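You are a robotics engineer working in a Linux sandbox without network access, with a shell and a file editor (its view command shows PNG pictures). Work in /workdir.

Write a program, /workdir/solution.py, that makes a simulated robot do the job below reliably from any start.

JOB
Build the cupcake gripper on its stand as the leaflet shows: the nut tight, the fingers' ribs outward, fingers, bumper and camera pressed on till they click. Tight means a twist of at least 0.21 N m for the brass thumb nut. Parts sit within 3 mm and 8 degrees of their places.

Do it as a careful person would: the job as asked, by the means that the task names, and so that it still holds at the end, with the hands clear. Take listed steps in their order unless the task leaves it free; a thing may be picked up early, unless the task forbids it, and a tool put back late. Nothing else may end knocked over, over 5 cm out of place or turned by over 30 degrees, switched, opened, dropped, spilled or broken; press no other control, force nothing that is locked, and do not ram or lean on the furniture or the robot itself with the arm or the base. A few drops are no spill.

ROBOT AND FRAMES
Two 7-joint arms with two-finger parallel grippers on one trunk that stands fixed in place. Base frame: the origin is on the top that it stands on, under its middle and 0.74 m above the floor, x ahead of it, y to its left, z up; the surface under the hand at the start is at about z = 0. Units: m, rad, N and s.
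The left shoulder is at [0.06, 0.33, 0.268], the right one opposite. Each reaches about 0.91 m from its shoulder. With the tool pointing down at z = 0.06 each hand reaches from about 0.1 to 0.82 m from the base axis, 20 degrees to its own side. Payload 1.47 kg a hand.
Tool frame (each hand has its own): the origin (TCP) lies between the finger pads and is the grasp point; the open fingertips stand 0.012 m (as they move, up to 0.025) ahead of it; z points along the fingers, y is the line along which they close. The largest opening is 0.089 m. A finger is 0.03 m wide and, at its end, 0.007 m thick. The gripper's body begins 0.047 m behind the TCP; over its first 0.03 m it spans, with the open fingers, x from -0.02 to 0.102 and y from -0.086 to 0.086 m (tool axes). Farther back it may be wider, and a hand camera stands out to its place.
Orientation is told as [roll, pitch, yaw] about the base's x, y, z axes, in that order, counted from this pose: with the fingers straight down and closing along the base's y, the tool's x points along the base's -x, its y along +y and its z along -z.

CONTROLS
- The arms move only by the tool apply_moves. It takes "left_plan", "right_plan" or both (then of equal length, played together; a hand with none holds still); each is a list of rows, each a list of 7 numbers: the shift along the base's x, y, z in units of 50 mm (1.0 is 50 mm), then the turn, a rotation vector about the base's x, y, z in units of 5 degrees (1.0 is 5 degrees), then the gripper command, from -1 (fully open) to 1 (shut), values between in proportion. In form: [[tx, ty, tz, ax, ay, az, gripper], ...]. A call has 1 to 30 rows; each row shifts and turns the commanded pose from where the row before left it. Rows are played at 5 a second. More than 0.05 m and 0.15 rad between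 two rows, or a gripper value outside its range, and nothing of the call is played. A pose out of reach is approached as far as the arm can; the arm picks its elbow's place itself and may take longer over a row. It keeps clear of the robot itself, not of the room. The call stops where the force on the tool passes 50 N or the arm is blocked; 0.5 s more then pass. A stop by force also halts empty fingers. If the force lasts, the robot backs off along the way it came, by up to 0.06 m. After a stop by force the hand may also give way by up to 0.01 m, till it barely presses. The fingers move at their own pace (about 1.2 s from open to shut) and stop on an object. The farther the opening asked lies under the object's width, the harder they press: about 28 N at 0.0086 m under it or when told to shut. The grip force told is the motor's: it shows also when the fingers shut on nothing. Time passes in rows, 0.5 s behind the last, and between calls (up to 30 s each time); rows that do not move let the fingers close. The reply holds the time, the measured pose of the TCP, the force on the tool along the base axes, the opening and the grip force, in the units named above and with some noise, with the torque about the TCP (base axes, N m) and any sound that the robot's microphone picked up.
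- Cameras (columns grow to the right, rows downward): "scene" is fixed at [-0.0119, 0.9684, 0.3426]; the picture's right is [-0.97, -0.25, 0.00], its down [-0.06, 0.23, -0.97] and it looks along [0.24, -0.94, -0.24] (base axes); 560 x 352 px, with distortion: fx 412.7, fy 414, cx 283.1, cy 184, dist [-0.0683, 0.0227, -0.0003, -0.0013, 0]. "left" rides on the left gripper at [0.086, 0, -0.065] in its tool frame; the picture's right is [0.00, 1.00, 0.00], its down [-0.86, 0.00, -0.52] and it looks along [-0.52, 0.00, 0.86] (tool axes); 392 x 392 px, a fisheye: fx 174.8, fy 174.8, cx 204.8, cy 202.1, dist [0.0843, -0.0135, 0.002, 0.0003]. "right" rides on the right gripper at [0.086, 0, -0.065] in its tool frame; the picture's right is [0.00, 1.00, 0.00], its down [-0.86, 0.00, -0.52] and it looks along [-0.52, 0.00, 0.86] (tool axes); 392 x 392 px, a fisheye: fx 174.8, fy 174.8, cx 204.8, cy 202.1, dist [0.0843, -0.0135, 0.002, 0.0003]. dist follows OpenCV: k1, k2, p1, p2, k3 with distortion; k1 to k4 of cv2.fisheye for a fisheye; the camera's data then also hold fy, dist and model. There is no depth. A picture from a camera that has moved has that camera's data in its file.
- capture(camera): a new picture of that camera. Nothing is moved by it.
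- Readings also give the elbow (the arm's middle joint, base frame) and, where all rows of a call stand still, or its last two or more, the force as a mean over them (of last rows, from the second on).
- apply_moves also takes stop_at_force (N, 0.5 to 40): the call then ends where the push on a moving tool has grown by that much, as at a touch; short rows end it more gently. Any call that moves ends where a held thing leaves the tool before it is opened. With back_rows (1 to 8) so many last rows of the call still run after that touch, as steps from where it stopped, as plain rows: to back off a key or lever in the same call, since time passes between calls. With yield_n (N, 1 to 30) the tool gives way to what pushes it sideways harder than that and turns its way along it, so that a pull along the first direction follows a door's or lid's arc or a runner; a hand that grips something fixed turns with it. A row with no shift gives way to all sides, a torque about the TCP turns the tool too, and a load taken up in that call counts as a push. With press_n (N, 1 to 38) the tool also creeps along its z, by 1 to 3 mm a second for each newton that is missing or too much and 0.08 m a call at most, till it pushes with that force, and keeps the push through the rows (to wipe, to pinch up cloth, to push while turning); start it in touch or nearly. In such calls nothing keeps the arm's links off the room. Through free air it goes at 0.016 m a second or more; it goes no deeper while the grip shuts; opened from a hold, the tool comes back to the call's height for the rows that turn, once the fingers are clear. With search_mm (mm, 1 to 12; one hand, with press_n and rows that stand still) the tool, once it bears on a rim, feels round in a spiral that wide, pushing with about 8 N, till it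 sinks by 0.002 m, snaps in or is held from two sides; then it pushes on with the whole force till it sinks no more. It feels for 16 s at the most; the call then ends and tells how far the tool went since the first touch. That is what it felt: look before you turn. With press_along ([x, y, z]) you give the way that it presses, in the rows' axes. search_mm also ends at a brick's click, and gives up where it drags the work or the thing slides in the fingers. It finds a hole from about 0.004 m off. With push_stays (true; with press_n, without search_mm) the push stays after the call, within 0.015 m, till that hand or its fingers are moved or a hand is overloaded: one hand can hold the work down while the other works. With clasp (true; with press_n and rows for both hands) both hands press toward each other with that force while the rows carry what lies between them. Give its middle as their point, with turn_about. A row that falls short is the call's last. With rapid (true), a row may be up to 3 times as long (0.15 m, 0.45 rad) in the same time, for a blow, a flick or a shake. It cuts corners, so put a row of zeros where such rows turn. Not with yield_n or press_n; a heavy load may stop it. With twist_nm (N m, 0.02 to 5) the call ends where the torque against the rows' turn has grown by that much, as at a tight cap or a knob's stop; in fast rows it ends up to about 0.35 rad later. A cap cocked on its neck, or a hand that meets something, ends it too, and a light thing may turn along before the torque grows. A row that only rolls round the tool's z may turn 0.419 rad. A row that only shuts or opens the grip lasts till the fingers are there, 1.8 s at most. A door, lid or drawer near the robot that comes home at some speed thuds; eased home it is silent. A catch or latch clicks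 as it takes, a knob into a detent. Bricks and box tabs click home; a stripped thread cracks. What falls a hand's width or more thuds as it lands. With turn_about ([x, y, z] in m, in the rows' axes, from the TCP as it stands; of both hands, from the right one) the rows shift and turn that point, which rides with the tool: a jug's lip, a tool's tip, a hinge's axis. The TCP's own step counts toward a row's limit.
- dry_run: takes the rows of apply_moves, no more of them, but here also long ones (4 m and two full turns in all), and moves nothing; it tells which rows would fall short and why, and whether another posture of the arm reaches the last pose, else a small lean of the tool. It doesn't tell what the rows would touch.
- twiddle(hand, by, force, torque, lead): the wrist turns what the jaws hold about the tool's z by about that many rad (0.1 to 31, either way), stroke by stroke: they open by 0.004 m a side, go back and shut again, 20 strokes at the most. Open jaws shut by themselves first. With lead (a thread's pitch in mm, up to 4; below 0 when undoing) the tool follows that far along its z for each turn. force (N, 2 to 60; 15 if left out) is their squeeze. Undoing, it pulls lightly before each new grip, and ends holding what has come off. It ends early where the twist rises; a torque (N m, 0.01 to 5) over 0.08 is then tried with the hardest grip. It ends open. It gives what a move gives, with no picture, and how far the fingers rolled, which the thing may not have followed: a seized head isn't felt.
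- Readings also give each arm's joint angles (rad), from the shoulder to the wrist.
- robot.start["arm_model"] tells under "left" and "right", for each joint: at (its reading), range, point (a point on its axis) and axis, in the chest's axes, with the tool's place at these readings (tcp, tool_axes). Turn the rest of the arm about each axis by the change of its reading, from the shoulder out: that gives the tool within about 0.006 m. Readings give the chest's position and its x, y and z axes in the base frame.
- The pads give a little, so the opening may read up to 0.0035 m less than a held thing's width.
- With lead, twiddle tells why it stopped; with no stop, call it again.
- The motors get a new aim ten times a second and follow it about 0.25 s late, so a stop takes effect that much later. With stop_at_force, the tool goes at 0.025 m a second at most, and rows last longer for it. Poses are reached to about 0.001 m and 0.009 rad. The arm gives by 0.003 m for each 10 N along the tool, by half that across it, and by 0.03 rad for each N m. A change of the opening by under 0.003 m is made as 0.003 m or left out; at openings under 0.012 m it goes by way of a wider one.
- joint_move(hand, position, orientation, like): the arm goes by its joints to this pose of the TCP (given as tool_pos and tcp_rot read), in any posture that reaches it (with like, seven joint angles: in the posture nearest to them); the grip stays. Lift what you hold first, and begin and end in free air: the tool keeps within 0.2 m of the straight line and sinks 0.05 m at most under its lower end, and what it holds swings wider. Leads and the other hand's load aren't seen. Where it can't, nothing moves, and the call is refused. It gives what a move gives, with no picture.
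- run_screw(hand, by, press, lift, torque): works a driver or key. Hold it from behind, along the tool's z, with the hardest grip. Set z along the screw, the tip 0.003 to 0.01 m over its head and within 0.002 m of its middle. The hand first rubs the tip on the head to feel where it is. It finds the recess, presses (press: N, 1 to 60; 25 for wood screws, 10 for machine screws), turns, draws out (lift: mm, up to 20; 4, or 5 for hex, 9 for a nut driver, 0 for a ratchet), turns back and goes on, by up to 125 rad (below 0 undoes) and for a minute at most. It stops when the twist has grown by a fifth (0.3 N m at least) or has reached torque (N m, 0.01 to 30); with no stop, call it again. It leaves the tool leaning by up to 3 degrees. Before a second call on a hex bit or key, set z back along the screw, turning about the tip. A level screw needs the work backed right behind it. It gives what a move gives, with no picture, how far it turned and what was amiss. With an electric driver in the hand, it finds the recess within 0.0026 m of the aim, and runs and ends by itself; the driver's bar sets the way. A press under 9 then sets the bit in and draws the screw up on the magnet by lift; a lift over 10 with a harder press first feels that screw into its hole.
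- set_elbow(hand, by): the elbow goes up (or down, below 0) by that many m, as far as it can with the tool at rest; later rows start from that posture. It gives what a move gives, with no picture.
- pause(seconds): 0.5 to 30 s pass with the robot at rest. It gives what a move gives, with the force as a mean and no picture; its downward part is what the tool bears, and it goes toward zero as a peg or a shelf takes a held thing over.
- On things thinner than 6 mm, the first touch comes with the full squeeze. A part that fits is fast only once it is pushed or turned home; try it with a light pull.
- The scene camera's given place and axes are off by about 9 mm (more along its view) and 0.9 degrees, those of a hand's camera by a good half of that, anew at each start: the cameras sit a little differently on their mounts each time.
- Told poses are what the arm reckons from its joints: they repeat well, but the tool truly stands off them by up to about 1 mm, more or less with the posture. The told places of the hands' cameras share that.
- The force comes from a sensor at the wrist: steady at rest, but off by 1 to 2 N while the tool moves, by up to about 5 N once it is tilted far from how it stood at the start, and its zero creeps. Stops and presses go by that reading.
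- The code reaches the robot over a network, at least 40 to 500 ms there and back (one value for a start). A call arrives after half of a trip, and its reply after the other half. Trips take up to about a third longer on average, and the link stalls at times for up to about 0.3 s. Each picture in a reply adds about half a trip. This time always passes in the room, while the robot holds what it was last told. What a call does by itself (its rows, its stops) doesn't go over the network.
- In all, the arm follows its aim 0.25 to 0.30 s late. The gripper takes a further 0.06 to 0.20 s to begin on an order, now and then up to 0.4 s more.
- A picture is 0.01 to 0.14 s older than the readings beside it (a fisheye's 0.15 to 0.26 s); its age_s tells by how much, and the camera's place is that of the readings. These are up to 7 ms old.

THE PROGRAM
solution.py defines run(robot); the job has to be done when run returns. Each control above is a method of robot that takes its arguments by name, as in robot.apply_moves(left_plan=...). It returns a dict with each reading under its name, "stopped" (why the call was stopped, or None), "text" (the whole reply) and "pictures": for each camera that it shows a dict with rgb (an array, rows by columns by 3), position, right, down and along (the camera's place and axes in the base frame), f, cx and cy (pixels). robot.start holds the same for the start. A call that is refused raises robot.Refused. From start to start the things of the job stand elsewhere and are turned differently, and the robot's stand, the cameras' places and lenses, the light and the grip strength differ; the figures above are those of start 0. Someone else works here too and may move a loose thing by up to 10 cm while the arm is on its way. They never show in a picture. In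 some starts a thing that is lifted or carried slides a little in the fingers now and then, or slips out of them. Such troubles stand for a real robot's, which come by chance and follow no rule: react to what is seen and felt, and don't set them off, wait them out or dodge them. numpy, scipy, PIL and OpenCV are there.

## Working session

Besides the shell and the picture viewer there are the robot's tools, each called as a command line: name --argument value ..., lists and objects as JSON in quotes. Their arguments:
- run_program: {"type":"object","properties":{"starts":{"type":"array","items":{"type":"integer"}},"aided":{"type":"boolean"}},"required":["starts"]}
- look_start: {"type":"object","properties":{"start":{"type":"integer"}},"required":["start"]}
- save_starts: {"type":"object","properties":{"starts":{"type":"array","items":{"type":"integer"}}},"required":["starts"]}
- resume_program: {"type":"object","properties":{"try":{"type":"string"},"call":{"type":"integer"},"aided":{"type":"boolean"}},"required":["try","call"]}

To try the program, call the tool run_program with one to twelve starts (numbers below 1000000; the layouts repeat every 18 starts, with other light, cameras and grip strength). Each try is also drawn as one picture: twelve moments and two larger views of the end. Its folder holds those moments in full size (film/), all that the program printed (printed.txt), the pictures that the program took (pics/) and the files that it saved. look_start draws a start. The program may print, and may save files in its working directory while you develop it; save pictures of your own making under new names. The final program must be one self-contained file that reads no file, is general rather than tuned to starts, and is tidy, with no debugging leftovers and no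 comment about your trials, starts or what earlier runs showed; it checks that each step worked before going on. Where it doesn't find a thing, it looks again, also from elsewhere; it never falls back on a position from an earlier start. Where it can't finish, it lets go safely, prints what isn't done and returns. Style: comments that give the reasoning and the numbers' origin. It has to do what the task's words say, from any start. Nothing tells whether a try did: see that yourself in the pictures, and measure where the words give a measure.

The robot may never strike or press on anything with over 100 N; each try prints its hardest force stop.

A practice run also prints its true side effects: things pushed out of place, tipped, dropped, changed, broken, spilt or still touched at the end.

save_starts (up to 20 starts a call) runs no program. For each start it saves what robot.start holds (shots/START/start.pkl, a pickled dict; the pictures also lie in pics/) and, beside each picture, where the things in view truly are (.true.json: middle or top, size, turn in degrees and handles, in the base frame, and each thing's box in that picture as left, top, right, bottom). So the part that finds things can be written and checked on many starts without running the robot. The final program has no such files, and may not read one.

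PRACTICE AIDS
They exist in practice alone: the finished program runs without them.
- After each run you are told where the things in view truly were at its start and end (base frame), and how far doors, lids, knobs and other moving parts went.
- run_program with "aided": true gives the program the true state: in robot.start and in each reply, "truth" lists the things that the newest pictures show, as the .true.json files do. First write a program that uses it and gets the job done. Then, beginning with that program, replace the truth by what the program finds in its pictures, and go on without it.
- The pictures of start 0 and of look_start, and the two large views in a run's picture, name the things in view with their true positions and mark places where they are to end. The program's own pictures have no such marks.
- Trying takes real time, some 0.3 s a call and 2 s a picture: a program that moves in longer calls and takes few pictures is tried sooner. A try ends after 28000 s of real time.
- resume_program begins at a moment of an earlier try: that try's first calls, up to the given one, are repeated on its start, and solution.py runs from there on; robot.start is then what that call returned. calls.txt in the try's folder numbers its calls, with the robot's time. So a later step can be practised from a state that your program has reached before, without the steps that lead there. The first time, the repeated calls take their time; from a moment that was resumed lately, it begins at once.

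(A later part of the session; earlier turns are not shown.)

View /workdir/tmp/a.png

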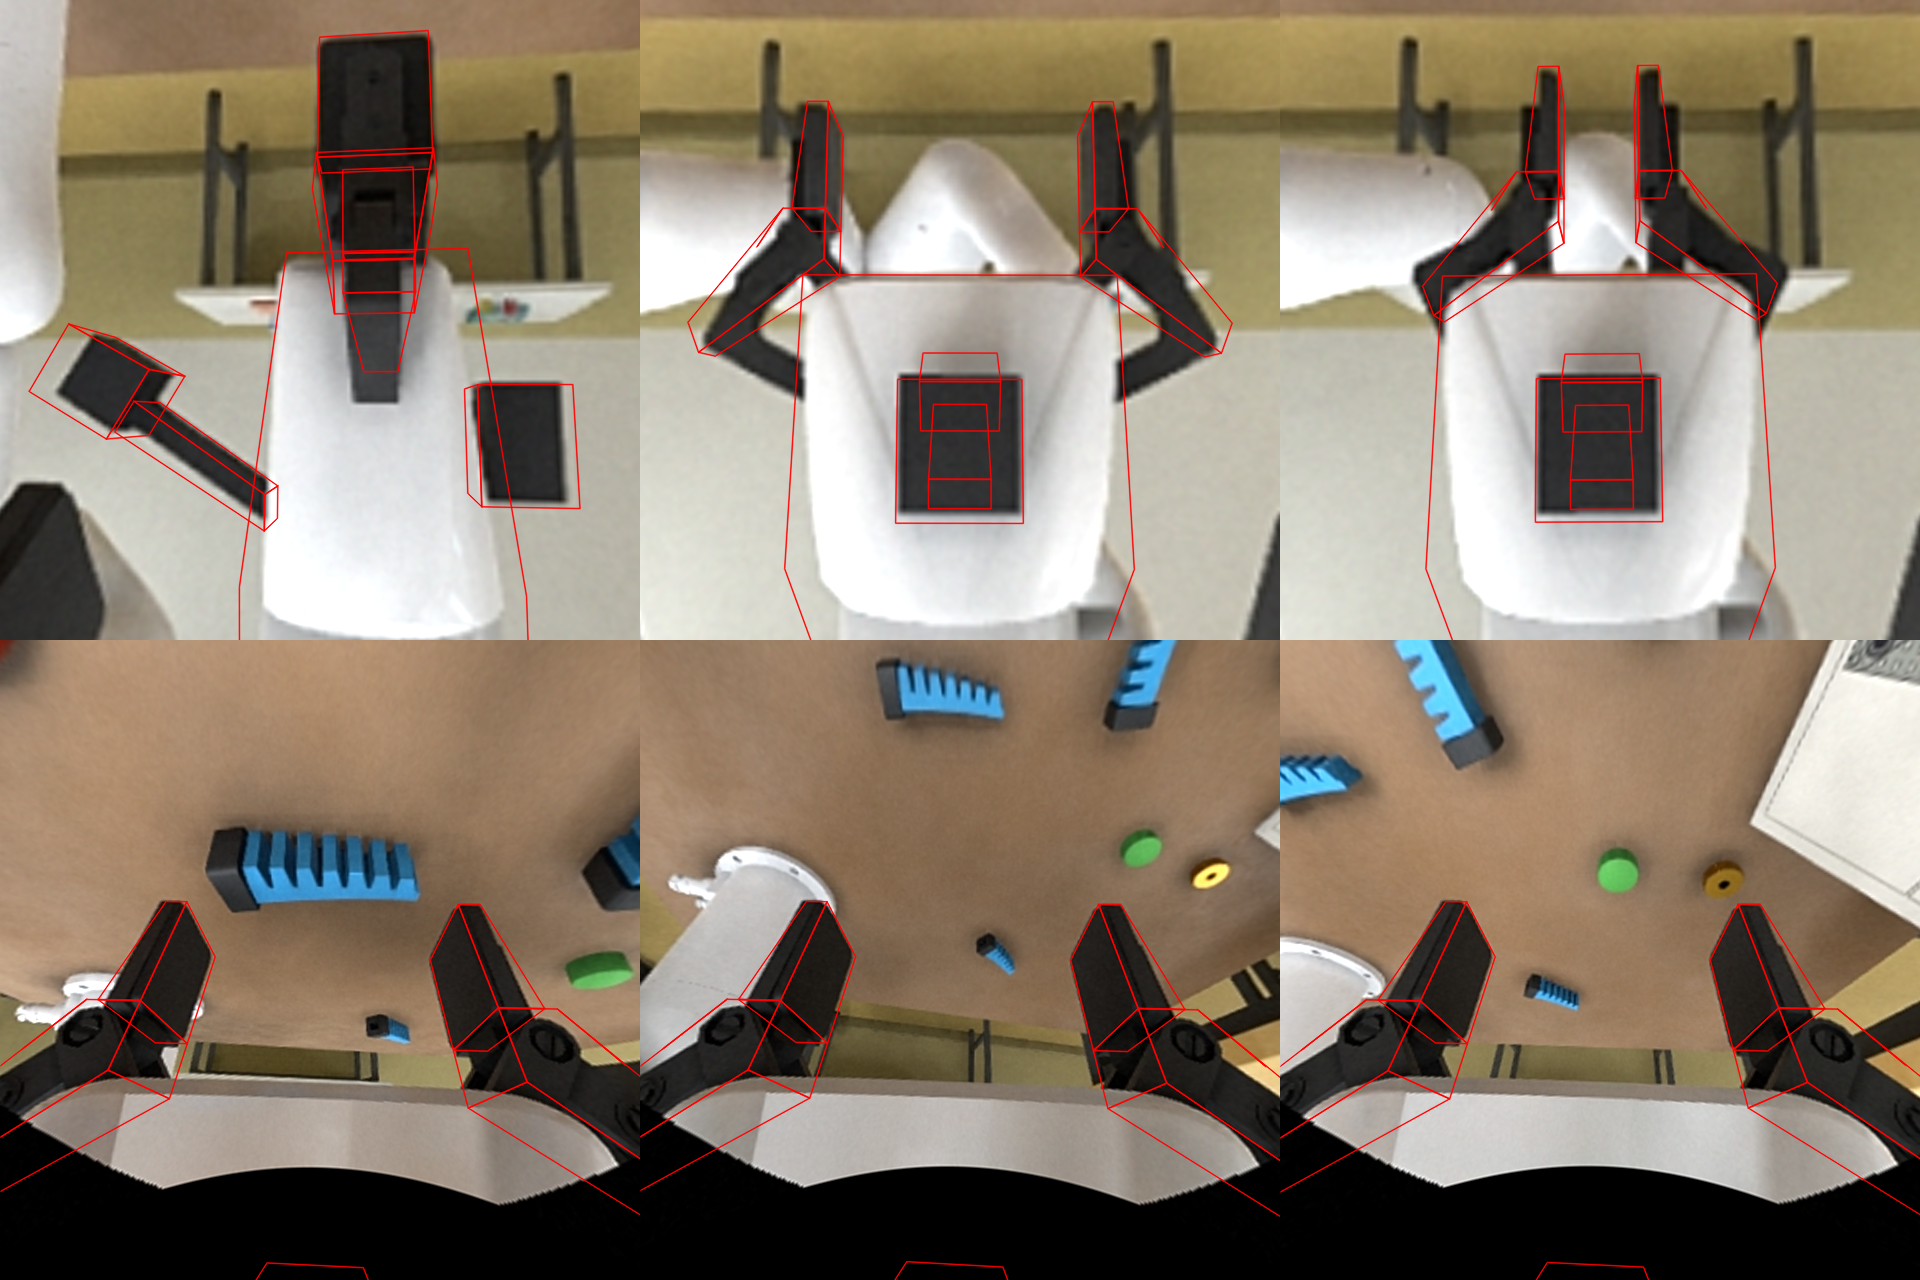

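```bash
cd /workdir && ls -la . src dev runs && wc -l src/*.py && cat src/10_geometry.py src/20_shapes.py
```

```text
.:
total 48
drwxr-xr-x  9 agent agent 4096 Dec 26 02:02 .
drwxr-xr-x 22 root  root  4096 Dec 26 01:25 ..
drwxr-xr-x  2 agent agent 4096 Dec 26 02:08 dev
drwxr-xr-x  2 agent agent 4096 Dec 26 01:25 pics
drwxr-xr-x 13 agent agent 4096 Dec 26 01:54 runs
drwxr-xr-x 20 agent agent 4096 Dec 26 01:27 shots
-rw-r--r--  1 agent agent 9524 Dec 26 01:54 solution.py
drwxr-xr-x  2 agent agent 4096 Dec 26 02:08 src
drwxr-xr-x  3 agent agent 4096 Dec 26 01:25 start0
drwxr-xr-x  2 agent agent 4096 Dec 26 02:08 tmp

dev:
total 96
drwxr-xr-x 2 agent agent 4096 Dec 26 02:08 .
drwxr-xr-x 9 agent agent 4096 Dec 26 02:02 ..
-rw-r--r-- 1 agent agent 2522 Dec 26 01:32 cal0.py
-rw-r--r-- 1 agent agent  617 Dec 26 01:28 e1.py
-rw-r--r-- 1 agent agent 1086 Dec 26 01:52 e10.py
-rw-r--r-- 1 agent agent 1191 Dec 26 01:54 e11.py
-rw-r--r-- 1 agent agent 2287 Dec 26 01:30 e2.py
-rw-r--r-- 1 agent agent 1537 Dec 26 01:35 e3.py
-rw-r--r-- 1 agent agent 1319 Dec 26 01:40 e4.py
-rw-r--r-- 1 agent agent 1137 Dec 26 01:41 e5.py
-rw-r--r-- 1 agent agent 1662 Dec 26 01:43 e6.py
-rw-r--r-- 1 agent agent 1026 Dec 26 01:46 e7.py
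-rw-r--r-- 1 agent agent 1176 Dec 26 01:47 e8.py
-rw-r--r-- 1 agent agent 2019 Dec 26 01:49 e9.py
-rw-r--r-- 1 agent agent 1270 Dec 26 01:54 e9lib.py
-rw-r--r-- 1 agent agent 2326 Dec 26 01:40 kin0.py
-rw-r--r-- 1 agent agent 1806 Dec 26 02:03 load.py
-rw-r--r-- 1 agent agent 1910 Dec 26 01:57 maps.py
-rw-r--r-- 1 agent agent 2768 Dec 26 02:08 plantest.py
-rw-r--r-- 1 agent agent  346 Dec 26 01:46 pre.py
-rw-r--r-- 1 agent agent  453 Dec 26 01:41 t1.py
-rw-r--r-- 1 agent agent 1708 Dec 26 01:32 view.py
-rw-r--r-- 1 agent agent 2540 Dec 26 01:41 xl2.py
-rw-r--r-- 1 agent agent 1851 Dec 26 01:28 xlib.py

runs:
total 52
drwxr-xr-x 13 agent agent 4096 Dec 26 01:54 .
drwxr-xr-x  9 agent agent 4096 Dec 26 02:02 ..
drwxr-xr-x  4 agent agent 4096 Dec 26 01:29 002_start0
drwxr-xr-x  4 agent agent 4096 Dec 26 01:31 003_start0
drwxr-xr-x  4 agent agent 4096 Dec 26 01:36 004_start0
drwxr-xr-x  4 agent agent 4096 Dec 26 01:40 005_start0
drwxr-xr-x  4 agent agent 4096 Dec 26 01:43 006_start0
drwxr-xr-x  4 agent agent 4096 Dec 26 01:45 007_start0
drwxr-xr-x  4 agent agent 4096 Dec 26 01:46 008_start0
drwxr-xr-x  4 agent agent 4096 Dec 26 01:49 009_start0
drwxr-xr-x  4 agent agent 4096 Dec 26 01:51 010_start0
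drwxr-xr-x  4 agent agent 4096 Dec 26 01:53 011_start0
drwxr-xr-x  4 agent agent 4096 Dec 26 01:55 012_start0

src:
total 88
drwxr-xr-x 2 agent agent  4096 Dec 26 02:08 .
drwxr-xr-x 9 agent agent  4096 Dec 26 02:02 ..
-rw-r--r-- 1 agent agent  4772 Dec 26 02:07 10_geometry.py
-rw-r--r-- 1 agent agent  4272 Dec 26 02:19 20_shapes.py
-rw-r--r-- 1 agent agent  5165 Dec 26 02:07 25_kinds.py
-rw-r--r-- 1 agent agent  7045 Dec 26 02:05 30_view.py
-rw-r--r-- 1 agent agent  5712 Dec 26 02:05 35_fit.py
-rw-r--r-- 1 agent agent  9721 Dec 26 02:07 40_finders.py
-rw-r--r-- 1 agent agent 12087 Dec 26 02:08 50_arm.py
-rw-r--r-- 1 agent agent 14674 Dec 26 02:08 60_plan.py
  150 src/10_geometry.py
   72 src/20_shapes.py
   94 src/25_kinds.py
  137 src/30_view.py
  113 src/35_fit.py
  180 src/40_finders.py
  229 src/50_arm.py
  256 src/60_plan.py
 1231 total
import itertools

import cv2
import numpy as np
from scipy import ndimage
from scipy.optimize import least_squares
from scipy.sparse.csgraph import dijkstra
from scipy.spatial import ConvexHull
from scipy.spatial.transform import Rotation

MM = 0.001
DEG = np.pi / 180
EX, EY, EZ = np.eye(3)
HANDS = ('left', 'right')


class GiveUp(Exception):
    """The job can't go on; the text says why."""


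class Retry(Exception):
    """A step went wrong in a way that a new look and a new plan may mend."""


# --------------------------------------------------------------------------
# Frames (4 x 4 matrices) and solids made of convex pieces
# --------------------------------------------------------------------------

def unit(v):
    return np.asarray(v, float) / np.linalg.norm(v)


def turn(rotvec):
    return Rotation.from_rotvec(rotvec).as_matrix()


def frame(rot=np.eye(3), pos=(0, 0, 0)):
    pose = np.eye(4)
    pose[:3, :3], pose[:3, 3] = rot, pos
    return pose


def flat(x, y, yaw, z=0.0):
    """An upright frame."""
    return frame(turn(yaw * EZ), (x, y, z))


def shifted(pose, by):
    return frame(pose[:3, :3], pose[:3, 3] + by)


def carried(pose, points):
    """Points of a frame (or of a stack of frames), told in the outer frame."""
    return points @ np.swapaxes(pose[..., :3, :3], -1, -2) + pose[..., None, :3, 3]


def inverse(pose):
    return frame(pose[:3, :3].T, -pose[:3, :3].T @ pose[:3, 3])


def rotation_between(a, b):
    """The rotation vector (outer axes) that takes frame a to frame b."""
    return Rotation.from_matrix(b[:3, :3] @ a[:3, :3].T).as_rotvec()


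def yaw_of(pose):
    return np.arctan2(pose[1, 0], pose[0, 0])


def wrap(angle, period=2 * np.pi):
    return (angle + period / 2) % period - period / 2


def levelling(down):
    """The shortest rotation that makes a direction point straight down."""
    axis = np.cross(down, -EZ)
    if np.linalg.norm(axis) < 1e-6:
        return np.eye(3) if down[2] < 0 else turn(np.pi * EY)
    return turn(unit(axis) * np.arccos(np.clip(-down[2], -1, 1)))


class Piece:
    """A convex solid of one paint, from its corners in mm."""

    def __init__(self, corners, paint):
        self.corners, self.paint = np.asarray(corners, float) * MM, paint
        self.hull = ConvexHull(self.corners)
        self.planes = np.unique(self.hull.equations.round(6), axis=0)
        self.middle = self.corners.mean(0)

    def skin(self, spacing):
        """The corners, and points on the faces about that far apart."""
        points = [self.corners]
        for a, b, c in self.corners[self.hull.simplices]:
            n = int(max(np.linalg.norm([a - b, b - c, c - a], axis=1)) / spacing * 2) + 1
            i, j = np.triu_indices(n + 1)
            points.append(a + np.outer(i, b - a) / n + np.outer(j - i, c - a) / n)
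        points = np.vstack(points)
        first = np.unique(np.round(points / spacing), axis=0, return_index=True)[1]
        return points[np.union1d(first, np.arange(len(self.corners)))]


def box(x, y, z, paint):
    return Piece(list(itertools.product(x, y, z)), paint)


def rod(radius, z, paint, at=(0, 0), sides=20):
    angles = np.arange(sides) * 2 * np.pi / sides
    return Piece([(at[0] + radius * np.cos(a), at[1] + radius * np.sin(a), h)
                  for a in angles for h in z], paint)


def slab(outline, span, across, paint):
    """A plane outline drawn out over a span of the axis with that number."""
    return Piece([np.insert(np.array(p, float), across, s) for p in outline for s in span], paint)


class Shape:
    """A union of convex pieces."""

    def __init__(self, *pieces):
        self.pieces = pieces
        self.corners = np.vstack([p.corners for p in pieces])
        self.middle = (self.corners.min(0) + self.corners.max(0)) / 2
        self.radius = np.linalg.norm(self.corners - self.middle, axis=1).max()
        self.planes = np.vstack([p.planes for p in pieces])
        self.firsts = np.cumsum([0] + [len(p.planes) for p in pieces[:-1]])

    def distance(self, points):
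        """Distance of points from the surface: negative inside, too small off an edge."""
        heights = points @ self.planes[:, :3].T + self.planes[:, 3]
        return np.maximum.reduceat(heights, self.firsts, axis=-1).min(-1)

    def skin(self, spacing):
        points = np.vstack([p.skin(spacing) for p in self.pieces])
        return points[self.distance(points) > -0.1 * MM]


class Thing:
    """A shape at a place in the base frame."""

    def __init__(self, shape, pose):
        self.shape, self.pose = shape, pose

    @property
    def middle(self):
        return carried(self.pose, self.shape.middle)[0]

    def distance(self, points):
        return self.shape.distance((points - self.pose[:3, 3]) @ self.pose[:3, :3])


# --------------------------------------------------------------------------
# The things. Sizes are in mm, measured on the parts, the stand and the robot.
# Each part's frame has its origin under its middle, z up as it sits when built.
# --------------------------------------------------------------------------

HOLE_PITCH = 152 / 12 * MM  # the stand's 152 mm plate has 12 x 12 holes
PLATE_TOP = 12 * MM
SLOT_RADIUS = 44 * MM       # of the hub's four slots, and so of mounts and fingers
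PEG_RADIUS = 80 * MM        # of the camera's peg

# The stand's x axis runs along its bracket, over a corner of the plate.
BRACKET = box((0, 92), (-12.5, 12.5), (34, 40), 'metal')
STAND = Shape(slab([(107.8, 0), (0, 107.8), (-107.8, 0), (0, -107.8)], (0, 12), 2, 'metal'),
              rod(35, (12, 20), 'metal'), rod(25, (20, 50), 'metal'), rod(32, (50, 66), 'metal'),
              rod(11.3, (66, 80), 'metal', sides=4), rod(4, (80, 122), 'metal', sides=8),
              BRACKET, rod(4, (40, 50), 'metal', at=(80, 0), sides=8))
BOARD = Shape(box((-112, 112), (-33, 33), (0, 15), 'wood'))
# The leaflet is a tent; its x axis points from its front foot to its back.
LEAFLET = Shape(slab([(0, 0), (193, 0), (193, 265), (186, 265)], (-210, 210), 1, 'white'))

HUB = Shape(box((-62.5, 62.5), (-17, 17), (0, 15), 'orange'),
            box((-17, 17), (-62.5, 62.5), (0, 15), 'orange'),
            rod(40.5, (0, 15), 'orange', sides=4))
MOUNT = Shape(box((-9, 9), (-6, 6), (0, 13), 'white'),             # peg for the hub's slot
              box((-13, 13), (-11.75, 11.75), (13, 29), 'white'),  # body
              box((-28, -13), (-6, 6), (13, 19), 'white'),         # tongue, under the disc
              box((-6, 6), (-4, 4), (29, 38), 'white'),            # peg for the finger
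              box((13, 22.5), (-3, 3), (18, 24), 'brass'))         # hose fitting
DISC = Shape(rod(28, (0, 9), 'red', sides=32))
NUT = Shape(rod(14.6, (0, 16), 'brass'))
BUMPER = Shape(rod(16, (0, 17), 'green'))
CAMERA = Shape(rod(12, (0, 37), 'black'), rod(8.5, (37, 43), 'metal', sides=12))
# A finger bends toward -x; these are (z, smooth side, tips of the ribs).
FINGER_PROFILE = [(12, -8, 11.5), (30, -9, 9.5), (45, -10.5, 6.5), (60, -12.5, 2.5), (77, -16, -2.5)]
FINGER = Shape(box((-12, 12), (-12, 12), (0, 12), 'black'),
               *[slab([(a[1], a[0]), (a[2], a[0]), (b[1], b[0]), (b[2], b[0])], (-10, 10), 1, 'blue')
                 for a, b in zip(FINGER_PROFILE, FINGER_PROFILE[1:])])

# The robot's camera mast between the arms, and an arm's foot and column.
MAST = Shape(rod(52, (0, 60), 'black', sides=12), box((-45, 45), (-40, 40), (60, 100), 'black'),
             box((-110, 80), (-25, 25), (100, 125), 'black'),
             slab([(-20, 125), (20, 125), (-100, 800), (-140, 800)], (-20, 20), 1, 'black'))
COLUMN = Shape(rod(63, (0, 10), 'white', sides=16), rod(47, (10, 330), 'white', sides=16),
               box((-95, -40), (-15, 15), (15, 50), 'white'))

# The gripper in its tool frame, and one jaw with its links, counted from the pad's tip.
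OPEN = 0.0887
PAD_HALF_WIDTH, PAD_LENGTH = 15 * MM, 37 * MM
PALM = Shape(Piece([(x * sx, y * sy, z) for x, y, z in ((24, 49, -49), (35, 49, -135), (37, 38, -160))
                    for sx in (-1, 1) for sy in (-1, 1)], 'white'),
             box((-58, -30), (-16, 16), (-119, -83), 'black'),
             slab([(73, -78), (101, -63), (113, -85), (86, -100)], (-18, 18), 1, 'black'),
             slab([(36, -128), (36, -117), (80, -88), (86, -98)], (-12, 12), 1, 'black'))
JAW = Shape(slab([(0, 0), (7, 0), (11, -37), (0, -37)], (-15, 15), 0, 'black'),
            Piece([(s * x, y, z) for x, y, z in ((15, 0, -37), (15, 14, -37), (15, 22, -50), (15, 0, -54),
                                                 (8, 46, -74), (8, 42, -84)) for s in (-1, 1)], 'black'))


def tip_ahead(opening):
    """How far the fingertips stand ahead of the TCP: they swing on 55 mm links."""
    return np.sqrt(0.055 ** 2 - (opening / 2 - 0.0089) ** 2) - 0.030


def jaw_frames(opening):
    return [frame(np.diag([side, side, 1.0]), (0, side * opening / 2, tip_ahead(opening)))
            for side in (1, -1)]


def gripper_things(tool, opening):
    return [Thing(PALM, tool)] + [Thing(JAW, tool @ jaw) for jaw in jaw_frames(opening)]
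```

```bash
cd /workdir && cat src/25_kinds.py src/30_view.py src/35_fit.py
```

```text
class Pinch:
    """A way to take a part: the line that the jaws close along, a point on it between the
    pads, the width, and the half sizes of the patch of the part that the pads may bear on."""

    def __init__(self, axis, point, width, patch, reads=None, worth=1.0):
        self.axis, self.point, self.width = unit(axis), np.array(point) * MM, width * MM
        self.reads = (reads or width) * MM      # the opening that is told while it is held
        self.worth = worth
        across = unit(np.cross(self.axis, EZ)) if abs(self.axis[2]) < 0.9 else EX
        grid = np.array(list(itertools.product(np.linspace(-1, 1, 9), repeat=2))) * patch * MM
        self.patch = grid @ np.array([across, np.cross(across, self.axis)])


def round_pinches(height, width, half_length, reads=None):
    """Across a round part, every 15 degrees."""
    return [Pinch(turn(a * EZ) @ EY, (0, 0, height), width, (0.5, half_length), reads)
            for a in np.arange(0, 180, 15) * DEG]


class Kind:
    """A kind of part. Its rests are the frames in which it can lie on a level top, the
    upright one first; `laid_out` is a direction of it that points down when it is laid out."""

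    def __init__(self, name, count, shape, paints, period, laid_out, pinches):
        self.name, self.count, self.shape, self.paints = name, count, shape, paints
        self.period, self.pinches = period, pinches      # it looks the same turned by period; 0: round
        self.skin = shape.skin(5 * MM)
        weights = [p.hull.volume for p in shape.pieces]
        self.mass_centre = np.average([p.middle for p in shape.pieces], axis=0, weights=weights)
        self.rests = self.stable_frames()
        self.usual = self.rest_of(frame(levelling(unit(laid_out))))

    def stable_frames(self):
        """A face of the hull is a rest where any tilt of up to 10 degrees lifts the centre of mass."""
        arms, downs = self.shape.corners - self.mass_centre, [-EZ]
        reversible = len({p.paint for p in self.shape.pieces}) == 1 and self.name != 'bumper'
        too_flat = self.shape.corners[:, 2].max() < self.shape.radius / 2       # to stay on its edge
        tilts = np.array([turn(by * DEG * turn(a * EZ) @ EX) @ -EZ
                          for a in np.arange(0, 360, 10) * DEG for by in (0.5, 10)])
        for down in ConvexHull(arms).equations[:, :3]:
            if self.period == 0:
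                down = np.array([np.hypot(down[0], down[1]), 0, down[2]])
                steady = abs(down[2]) < 0.01 or abs(down[2]) > 0.99
            else:
                steady = (arms @ (tilts @ levelling(down)).T).max(0).min() > (arms @ down).max()
            if steady and not too_flat and not (reversible and down[2] > 0.9) \
                    and max(down @ d for d in downs) < 0.98:
                downs.append(down)
        rots = [levelling(d) for d in downs]
        return [frame(r, (0, 0, -(self.shape.corners @ r[2]).min())) for r in rots]

    def rest_of(self, pose):
        downs = np.array([r[2, :3] for r in self.rests])
        if self.period == 0:
            return int(np.argmin(abs(downs[:, 2] - pose[2, 2])))
        return int(np.argmax(downs @ pose[2, :3]))

    def lying(self, rest, spot, yaw, level=0.0):
        """Its frame in a rest, with its middle over a spot."""
        pose = flat(0, 0, yaw, level) @ self.rests[rest]
        return shifted(pose, [*(spot[:2] - carried(pose, self.shape.middle)[0, :2]), 0])


KINDS = {k.name: k for k in (
    # Across a diagonal the pads wedge into the corners between the hub's arms and centre it.
    Kind('hub', 1, HUB, ['orange'], 90 * DEG, -EZ,
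         [Pinch((s, 1, 0), (0, 0, 7.5), 78, (15, 7.5)) for s in (1, -1)]
         + [Pinch(turn(a * EZ) @ EY, turn(a * EZ) @ (46, 0, 7.5), 34, (15, 7.5), worth=0.6)
            for a in np.arange(4) * 90 * DEG]),
    Kind('mount', 4, MOUNT, ['white'], 360 * DEG, -EZ,
         [Pinch(EY, (0, 0, 21), 23.5, (13, 8)), Pinch(EX, (0, 0, 34), 12, (4, 3.5), worth=0.4),
          Pinch(EX, (-2.75, 0, 18.5), 50.5, (4, 4), worth=0.5), Pinch(EZ, (0, 0, 19), 38, (6, 4), worth=0.6)]),
    Kind('disc', 1, DISC, ['red'], 0, -EZ, round_pinches(4.5, 56, 4.5)),
    Kind('nut', 1, NUT, ['brass'], 0, -EZ,
         round_pinches(8, 29.2, 8) + [Pinch(EZ, (0, 0, 8), 16, (9, 9), worth=0.7)]),
    Kind('bumper', 1, BUMPER, ['green'], 0, -EZ,
         round_pinches(8.5, 32, 8.5) + [Pinch(EZ, (0, 0, 8.5), 17, (10, 10), worth=0.7)]),
    # The fingers' rubber gives by 6 mm in the grip.
    Kind('finger', 4, FINGER, ['blue', 'cool'], 360 * DEG, EY,
         [Pinch(EY, (-2, 0, 42), 20, (8, 18), reads=14), Pinch(EX, (0, 0, 7), 24, (12, 6), reads=18),
          Pinch((1, 0, 0.12), (-0.5, 0, 34), 18, (10, 12), reads=12.5, worth=0.5)]),
    Kind('camera', 1, CAMERA, ['black', 'grey'], 0, EX,
         round_pinches(18.5, 24, 18) + [Pinch(EZ, (0, 0, 21.5), 43, (6, 6), worth=0.5)]))}


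class Part(Thing):
    """A part of the job, as far as it is known."""

    def __init__(self, kind, pose, seen_from):
        super().__init__(kind.shape, pose)
        self.kind, self.seen_from = kind, seen_from      # how far off the camera was
        self.fitted = False


# --------------------------------------------------------------------------
# Pictures
# --------------------------------------------------------------------------

class View:
    """A picture of a hand's fisheye, with the camera's frame (right, down, along)."""

    def __init__(self, picture, correction=np.eye(4)):
        self.data = picture
        self.rgb = np.asarray(picture['rgb'], np.float32)
        self.told = frame(np.column_stack([picture[k] for k in ('right', 'down', 'along')]),
                          picture['position'])
        self.pose = self.told @ correction
        self.own = []               # the robot's moving parts, as they stood
        self.table = self.table_colour()

    @property
    def eye(self):
        return self.pose[:3, 3]

    def pixels(self, points, pose=None):
        pose = self.pose if pose is None else pose
        rays = (points - pose[:3, 3]) @ pose[:3, :3]
        across = np.hypot(rays[..., 0], rays[..., 1]) + 1e-12
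        angle = np.arctan2(across, rays[..., 2])
        bent = angle * np.polyval([*self.data['dist'][::-1], 1], angle ** 2) / across
        return np.stack([self.data['cx'] + self.data['f'] * bent * rays[..., 0],
                         self.data['cy'] + self.data['fy'] * bent * rays[..., 1]], -1)

    def colours(self, points):
        """The colours in which a grid of points appears, and where the lens shows them at all."""
        spots = self.pixels(points).astype(np.float32)
        radius = np.hypot(spots[..., 0] - self.data['cx'], spots[..., 1] - self.data['cy'])
        # The round picture of the lens fades out from about 198 px off its middle.
        shown = (radius < 197) & (spots > 1).all(-1) & (spots < np.array(self.rgb.shape[1::-1]) - 2).all(-1)
        return cv2.remap(self.rgb, spots, None, cv2.INTER_CUBIC).clip(0), shown

    def table_colour(self):
        """The brown of the table top. All colours are judged against it, which takes
        out the light and the camera's cast."""
        spread = np.linspace(-1.2, 1.2, 50) * max(self.eye[2], 0.2)
        ground = np.stack([*np.meshgrid(spread, spread), np.zeros((50, 50))], -1) + self.eye * (1, 1, 0)
        rgb, shown = self.colours(ground)
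        red, green, blue = rgb.transpose(2, 0, 1)
        brown = shown & (green > 45) & (abs(red - 1.27 * green) < 0.17 * green) \
            & (abs(blue - 0.76 * green) < 0.13 * green)
        return np.median(rgb[brown if brown.sum() > 30 else shown], axis=0) + 1e-3


class Patch:
    """What a view shows around a point, redrawn on a plane through that point."""

    def __init__(self, view, centre, half, size, level=False):
        self.view, self.centre, self.size, self.step = view, np.array(centre), size, 2 * half / size
        along = -EZ if level else unit(centre - view.eye)
        right = EX if level else unit(np.cross(view.pose[:3, 1], along))
        self.axes = np.column_stack([right, np.cross(along, right), along])
        self.foot = (self.centre - view.eye) @ self.axes
        rows, cols = np.indices((size, size))
        self.rgb, self.shown = view.colours(self.points(cols, rows))

    def points(self, cols, rows):
        offsets = (np.stack([cols, rows], -1) - (self.size - 1) / 2) * self.step
        return self.centre + offsets @ self.axes[:, :2].T

    def spots(self, points):
        """Columns and rows of points; those that aren't in front are left out."""
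        rays = (points - self.view.eye) @ self.axes
        rays = rays[rays[:, 2] > 0.02 * self.foot[2]]
        return (rays[:, :2] * self.foot[2] / rays[:, 2:] - self.foot[:2]) / self.step + (self.size - 1) / 2

    def fill(self, image, points, colour, zoom=1):
        spots = (self.spots(points) + 0.5) * zoom - 0.5
        if len(spots) > 2:
            outline = cv2.convexHull(np.round(spots.clip(-2e4, 2e4) * 16).astype(np.int32))
            cv2.fillConvexPoly(image, outline, colour, shift=4)

    def cover(self, outlines, margin):
        """The mask of what these sets of points hide, widened by a margin."""
        mask = np.zeros((self.size, self.size), np.uint8)
        for points in outlines:
            self.fill(mask, points, 1)
        return cv2.distanceTransform(1 - mask, cv2.DIST_L2, 3) * self.step <= margin

    def draw(self, shape, pose, paints):
        """Which share of each pixel shows each paint of a shape (drawn three times as fine)."""
        image = np.zeros((3 * self.size, 3 * self.size, len(paints)), np.uint8)
        eye = (self.view.eye - pose[:3, 3]) @ pose[:3, :3]
        for piece in sorted(shape.pieces, key=lambda p: -np.linalg.norm(p.middle - eye)):
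            self.fill(image, carried(pose, piece.corners), [255 * shows_as(piece.paint, p) for p in paints], 3)
        small = cv2.resize(image, (self.size, self.size), interpolation=cv2.INTER_AREA)
        return small.reshape(self.size, self.size, -1).astype(np.float32) / 255

    def evidence(self, paint):
        """How surely each pixel shows a paint, from 0 to 1."""
        rgb = self.rgb / self.view.table
        light = rgb.mean(-1)
        tint = (rgb[..., 0] - rgb[..., 1] + 1j * (rgb[..., 2] - rgb[..., 1])) / (light + 0.02)
        if paint in TINTS:
            share = tint / TINTS[paint][0]      # 0 on the table, 1 on the paint
            off_hue = abs(np.angle(share)) / DEG - TINTS[paint][1]
            return ramp(share.real, 0.25, 0.75) * ramp(off_hue, 6, -6) * ramp(light, 0.15, 0.3)
        # Glare greys the table too, by up to half: grey counts from the table's own nearby.
        share = tint / GREY
        bare = self.shown & (abs(share - 0.2) < 0.45) & (light > 0.6)
        reach = 0.015 / self.step
        glare = blurred(bare * share.real, reach) / (blurred(bare, reach) + 0.02)
        grey = ramp((share.real - glare) / (1 - glare), 0.3, 0.75) * ramp(abs(np.angle(share)) / DEG, 55, 40)
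        dark = ramp(light, 0.45, 0.3)       # near black the hue is noise; no shadow is as dark
        if paint == 'cool':
            return np.maximum(grey, dark)
        not_blue = ramp(share.real, 2.3, 1.7)       # the fingers' blue lies on beyond grey
        if paint == 'white':
            return not_blue * grey * ramp(light, 0.5, 0.75)
        return not_blue * np.maximum(grey * (ramp(light, 0.95, 0.7) if paint == 'black' else 1), dark)


# A paint's tint is red less green and (imaginary) blue less green, over the mean of the
# three, with the table's colour as 1, 1, 1. With it, the degrees that its hue may stray.
TINTS = {'orange': (0.49 - 0.43j, 23), 'red': (1.1 + 0.02j, 22), 'green': (-0.79 - 0.51j, 35),
         'blue': (-0.57 + 0.62j, 35), 'brass': (0.06 - 0.62j, 23)}
GREY = -0.165 + 0.21j
GREYS = ('white', 'metal', 'black')


def shows_as(paint, sought):
    return paint in {'grey': GREYS, 'cool': (*GREYS, 'blue')}.get(sought, (sought,))


def ramp(value, none, full):
    return np.clip((value - none) / (full - none), 0, 1).astype(np.float32)


def blurred(image, sigma):
    return cv2.GaussianBlur(image.astype(np.float32), (0, 0), sigma).reshape(image.shape)


# --------------------------------------------------------------------------
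# Finding a shape's pose: draw it, and move it till it covers its paint in the pictures
# --------------------------------------------------------------------------

def outlines(things, wanted=lambda piece, points: True):
    """The things' pieces as sets of points that are dense enough to be cut off at the lens."""
    found = []
    for thing in things:
        for piece in thing.shape.pieces:
            if not hasattr(piece, 'dots'):
                piece.dots = piece.skin(max(0.015, np.ptp(piece.corners, axis=0).max() / 12))
            points = carried(thing.pose, piece.dots)
            if wanted(piece, points):
                found.append(points)
    return found


class Sight:
    """One picture's evidence for some paints around a place. Pixels don't count where another
    thing could hide the shape (it reaches above `level`) or be taken for it."""

    def __init__(self, view, centre, half, paints, others, level=0.0, size=None):
        pixel = np.linalg.norm(centre - view.eye) / view.data['f']
        self.patch = Patch(view, centre, half, size or int(np.clip(2.4 * half / pixel, 48, 128)))
        self.paints, self.softness = paints, 0.9 * pixel / self.patch.step
        self.evidence = np.dstack([self.patch.evidence(p) for p in paints])
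        free = self.patch.shown & ~self.patch.cover(outlines(view.own), 2 * MM + 2 * pixel)

        def disturbs(paint):
            alike = 'grey' if paint in GREYS else paint
            return lambda piece, points: points[:, 2].max() > level + 3 * MM or shows_as(piece.paint, alike)
        self.weight = np.dstack([free & ~self.patch.cover(outlines(others, disturbs(p)), 0.5 * MM + 1.5 * pixel)
                                 for p in paints]).astype(np.float32)

    def drawn(self, shape, pose):
        return blurred(self.patch.draw(shape, pose, self.paints), self.softness)

    def misfit(self, shape, pose):
        return self.weight * (self.drawn(shape, pose) - self.evidence)

    def agreement(self, shape, pose):
        """How well the shape covers its paint (1 at best), and which share of it can be seen."""
        drawn = self.drawn(shape, pose)
        near = self.weight * (blurred(drawn.max(-1), 3 * MM / self.patch.step) > 0.05)[..., None]
        both = (near * drawn * self.evidence).sum()
        return (2 * both / ((near * (drawn ** 2 + self.evidence ** 2)).sum() + 1e-6),
                (self.weight * drawn).sum() / (drawn.sum() + 1e-6))

    def best_shift(self, shape, pose):
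        """The pose moved over the table to where it covers most paint, and what it gains."""
        reach = self.patch.size // 4
        gain = np.pad(self.weight * (2 * self.evidence - 1), ((reach, reach), (reach, reach), (0, 0)))
        scores = cv2.matchTemplate(gain, self.patch.draw(shape, pose, self.paints), cv2.TM_CCORR)
        row, col = np.unravel_index(scores.argmax(), scores.shape)
        middle, eye = carried(pose, shape.middle), self.patch.view.eye
        ray = self.patch.points(*(self.patch.spots(middle)[0] + (col - reach, row - reach))) - eye
        return shifted(pose, eye + ray * (middle[0, 2] - eye[2]) / ray[2] - middle[0]), scores.max()


ON_TABLE = np.eye(6)[[0, 1, 5]]     # freedoms as (shift, turn): along x and y, about z


def refine(sights, shape, pose, freedoms=ON_TABLE):
    """Gauss-Newton steps on the misfit, first widely blurred. Gives the pose and its cost."""
    step = 0.7 * max(s.patch.step for s in sights)
    scaled = freedoms * step * np.repeat([1, 1.5 / shape.radius], 3)

    def moved(start, amounts):
        twist, middle = amounts @ scaled, carried(start, shape.middle)[0]
        return frame(turn(twist[3:]), middle + twist[:3]) @ shifted(start, -middle)

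    def misfit(at, blur):
        return np.concatenate([blurred(s.misfit(shape, at), blur).ravel() for s in sights])

    for blur in (2.5, 0.7):
        error = misfit(pose, blur)
        for _ in range(8):
            slopes = np.array([misfit(moved(pose, a), blur) - misfit(moved(pose, -a), blur)
                               for a in np.eye(len(scaled))]) / 2
            normal = slopes @ slopes.T
            amounts = -np.linalg.solve(normal + (0.003 * normal.max() + 1e-6) * np.eye(len(scaled)), slopes @ error)
            trial = moved(pose, amounts.clip(-5, 5))
            trial_error = misfit(trial, blur)
            if trial_error @ trial_error >= error @ error:
                break
            pose, error = trial, trial_error
            if abs(amounts).max() < 0.08:
                break
    return pose, float(error @ error)


def freedoms_of(kind, pose):
    return ON_TABLE[:2] if kind.period == 0 and abs(pose[2, 2]) > 0.9 else ON_TABLE


def identify(sights, kind, spot, rests, level=0.0):
    """The best pose of a part near a spot, over the given rests and all turns, and its cost."""
    trials = []
    for rest in rests:
        on_end = abs(kind.rests[rest][2, 2]) > 0.9
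        period = kind.period if on_end and kind.period < 6 else 360 * DEG
        for yaw in np.arange(0, max(period, 0.01), 15 * DEG):
            pose, gain = sights[0].best_shift(kind.shape, kind.lying(rest, spot, yaw, level))
            trials.append((-gain, rest, yaw, pose))
    chosen = []
    for _, rest, yaw, pose in sorted(trials, key=lambda t: t[0]):
        rivals = [y for r, y, _ in chosen if r == rest]
        if len(rivals) < (3 if len(rests) < 3 else 2) and all(abs(wrap(yaw - y)) > 50 * DEG for y in rivals):
            chosen.append((rest, yaw, pose))
    return min((refine(sights, kind.shape, pose, freedoms_of(kind, pose)) for _, _, pose in chosen),
               key=lambda result: result[1])
```

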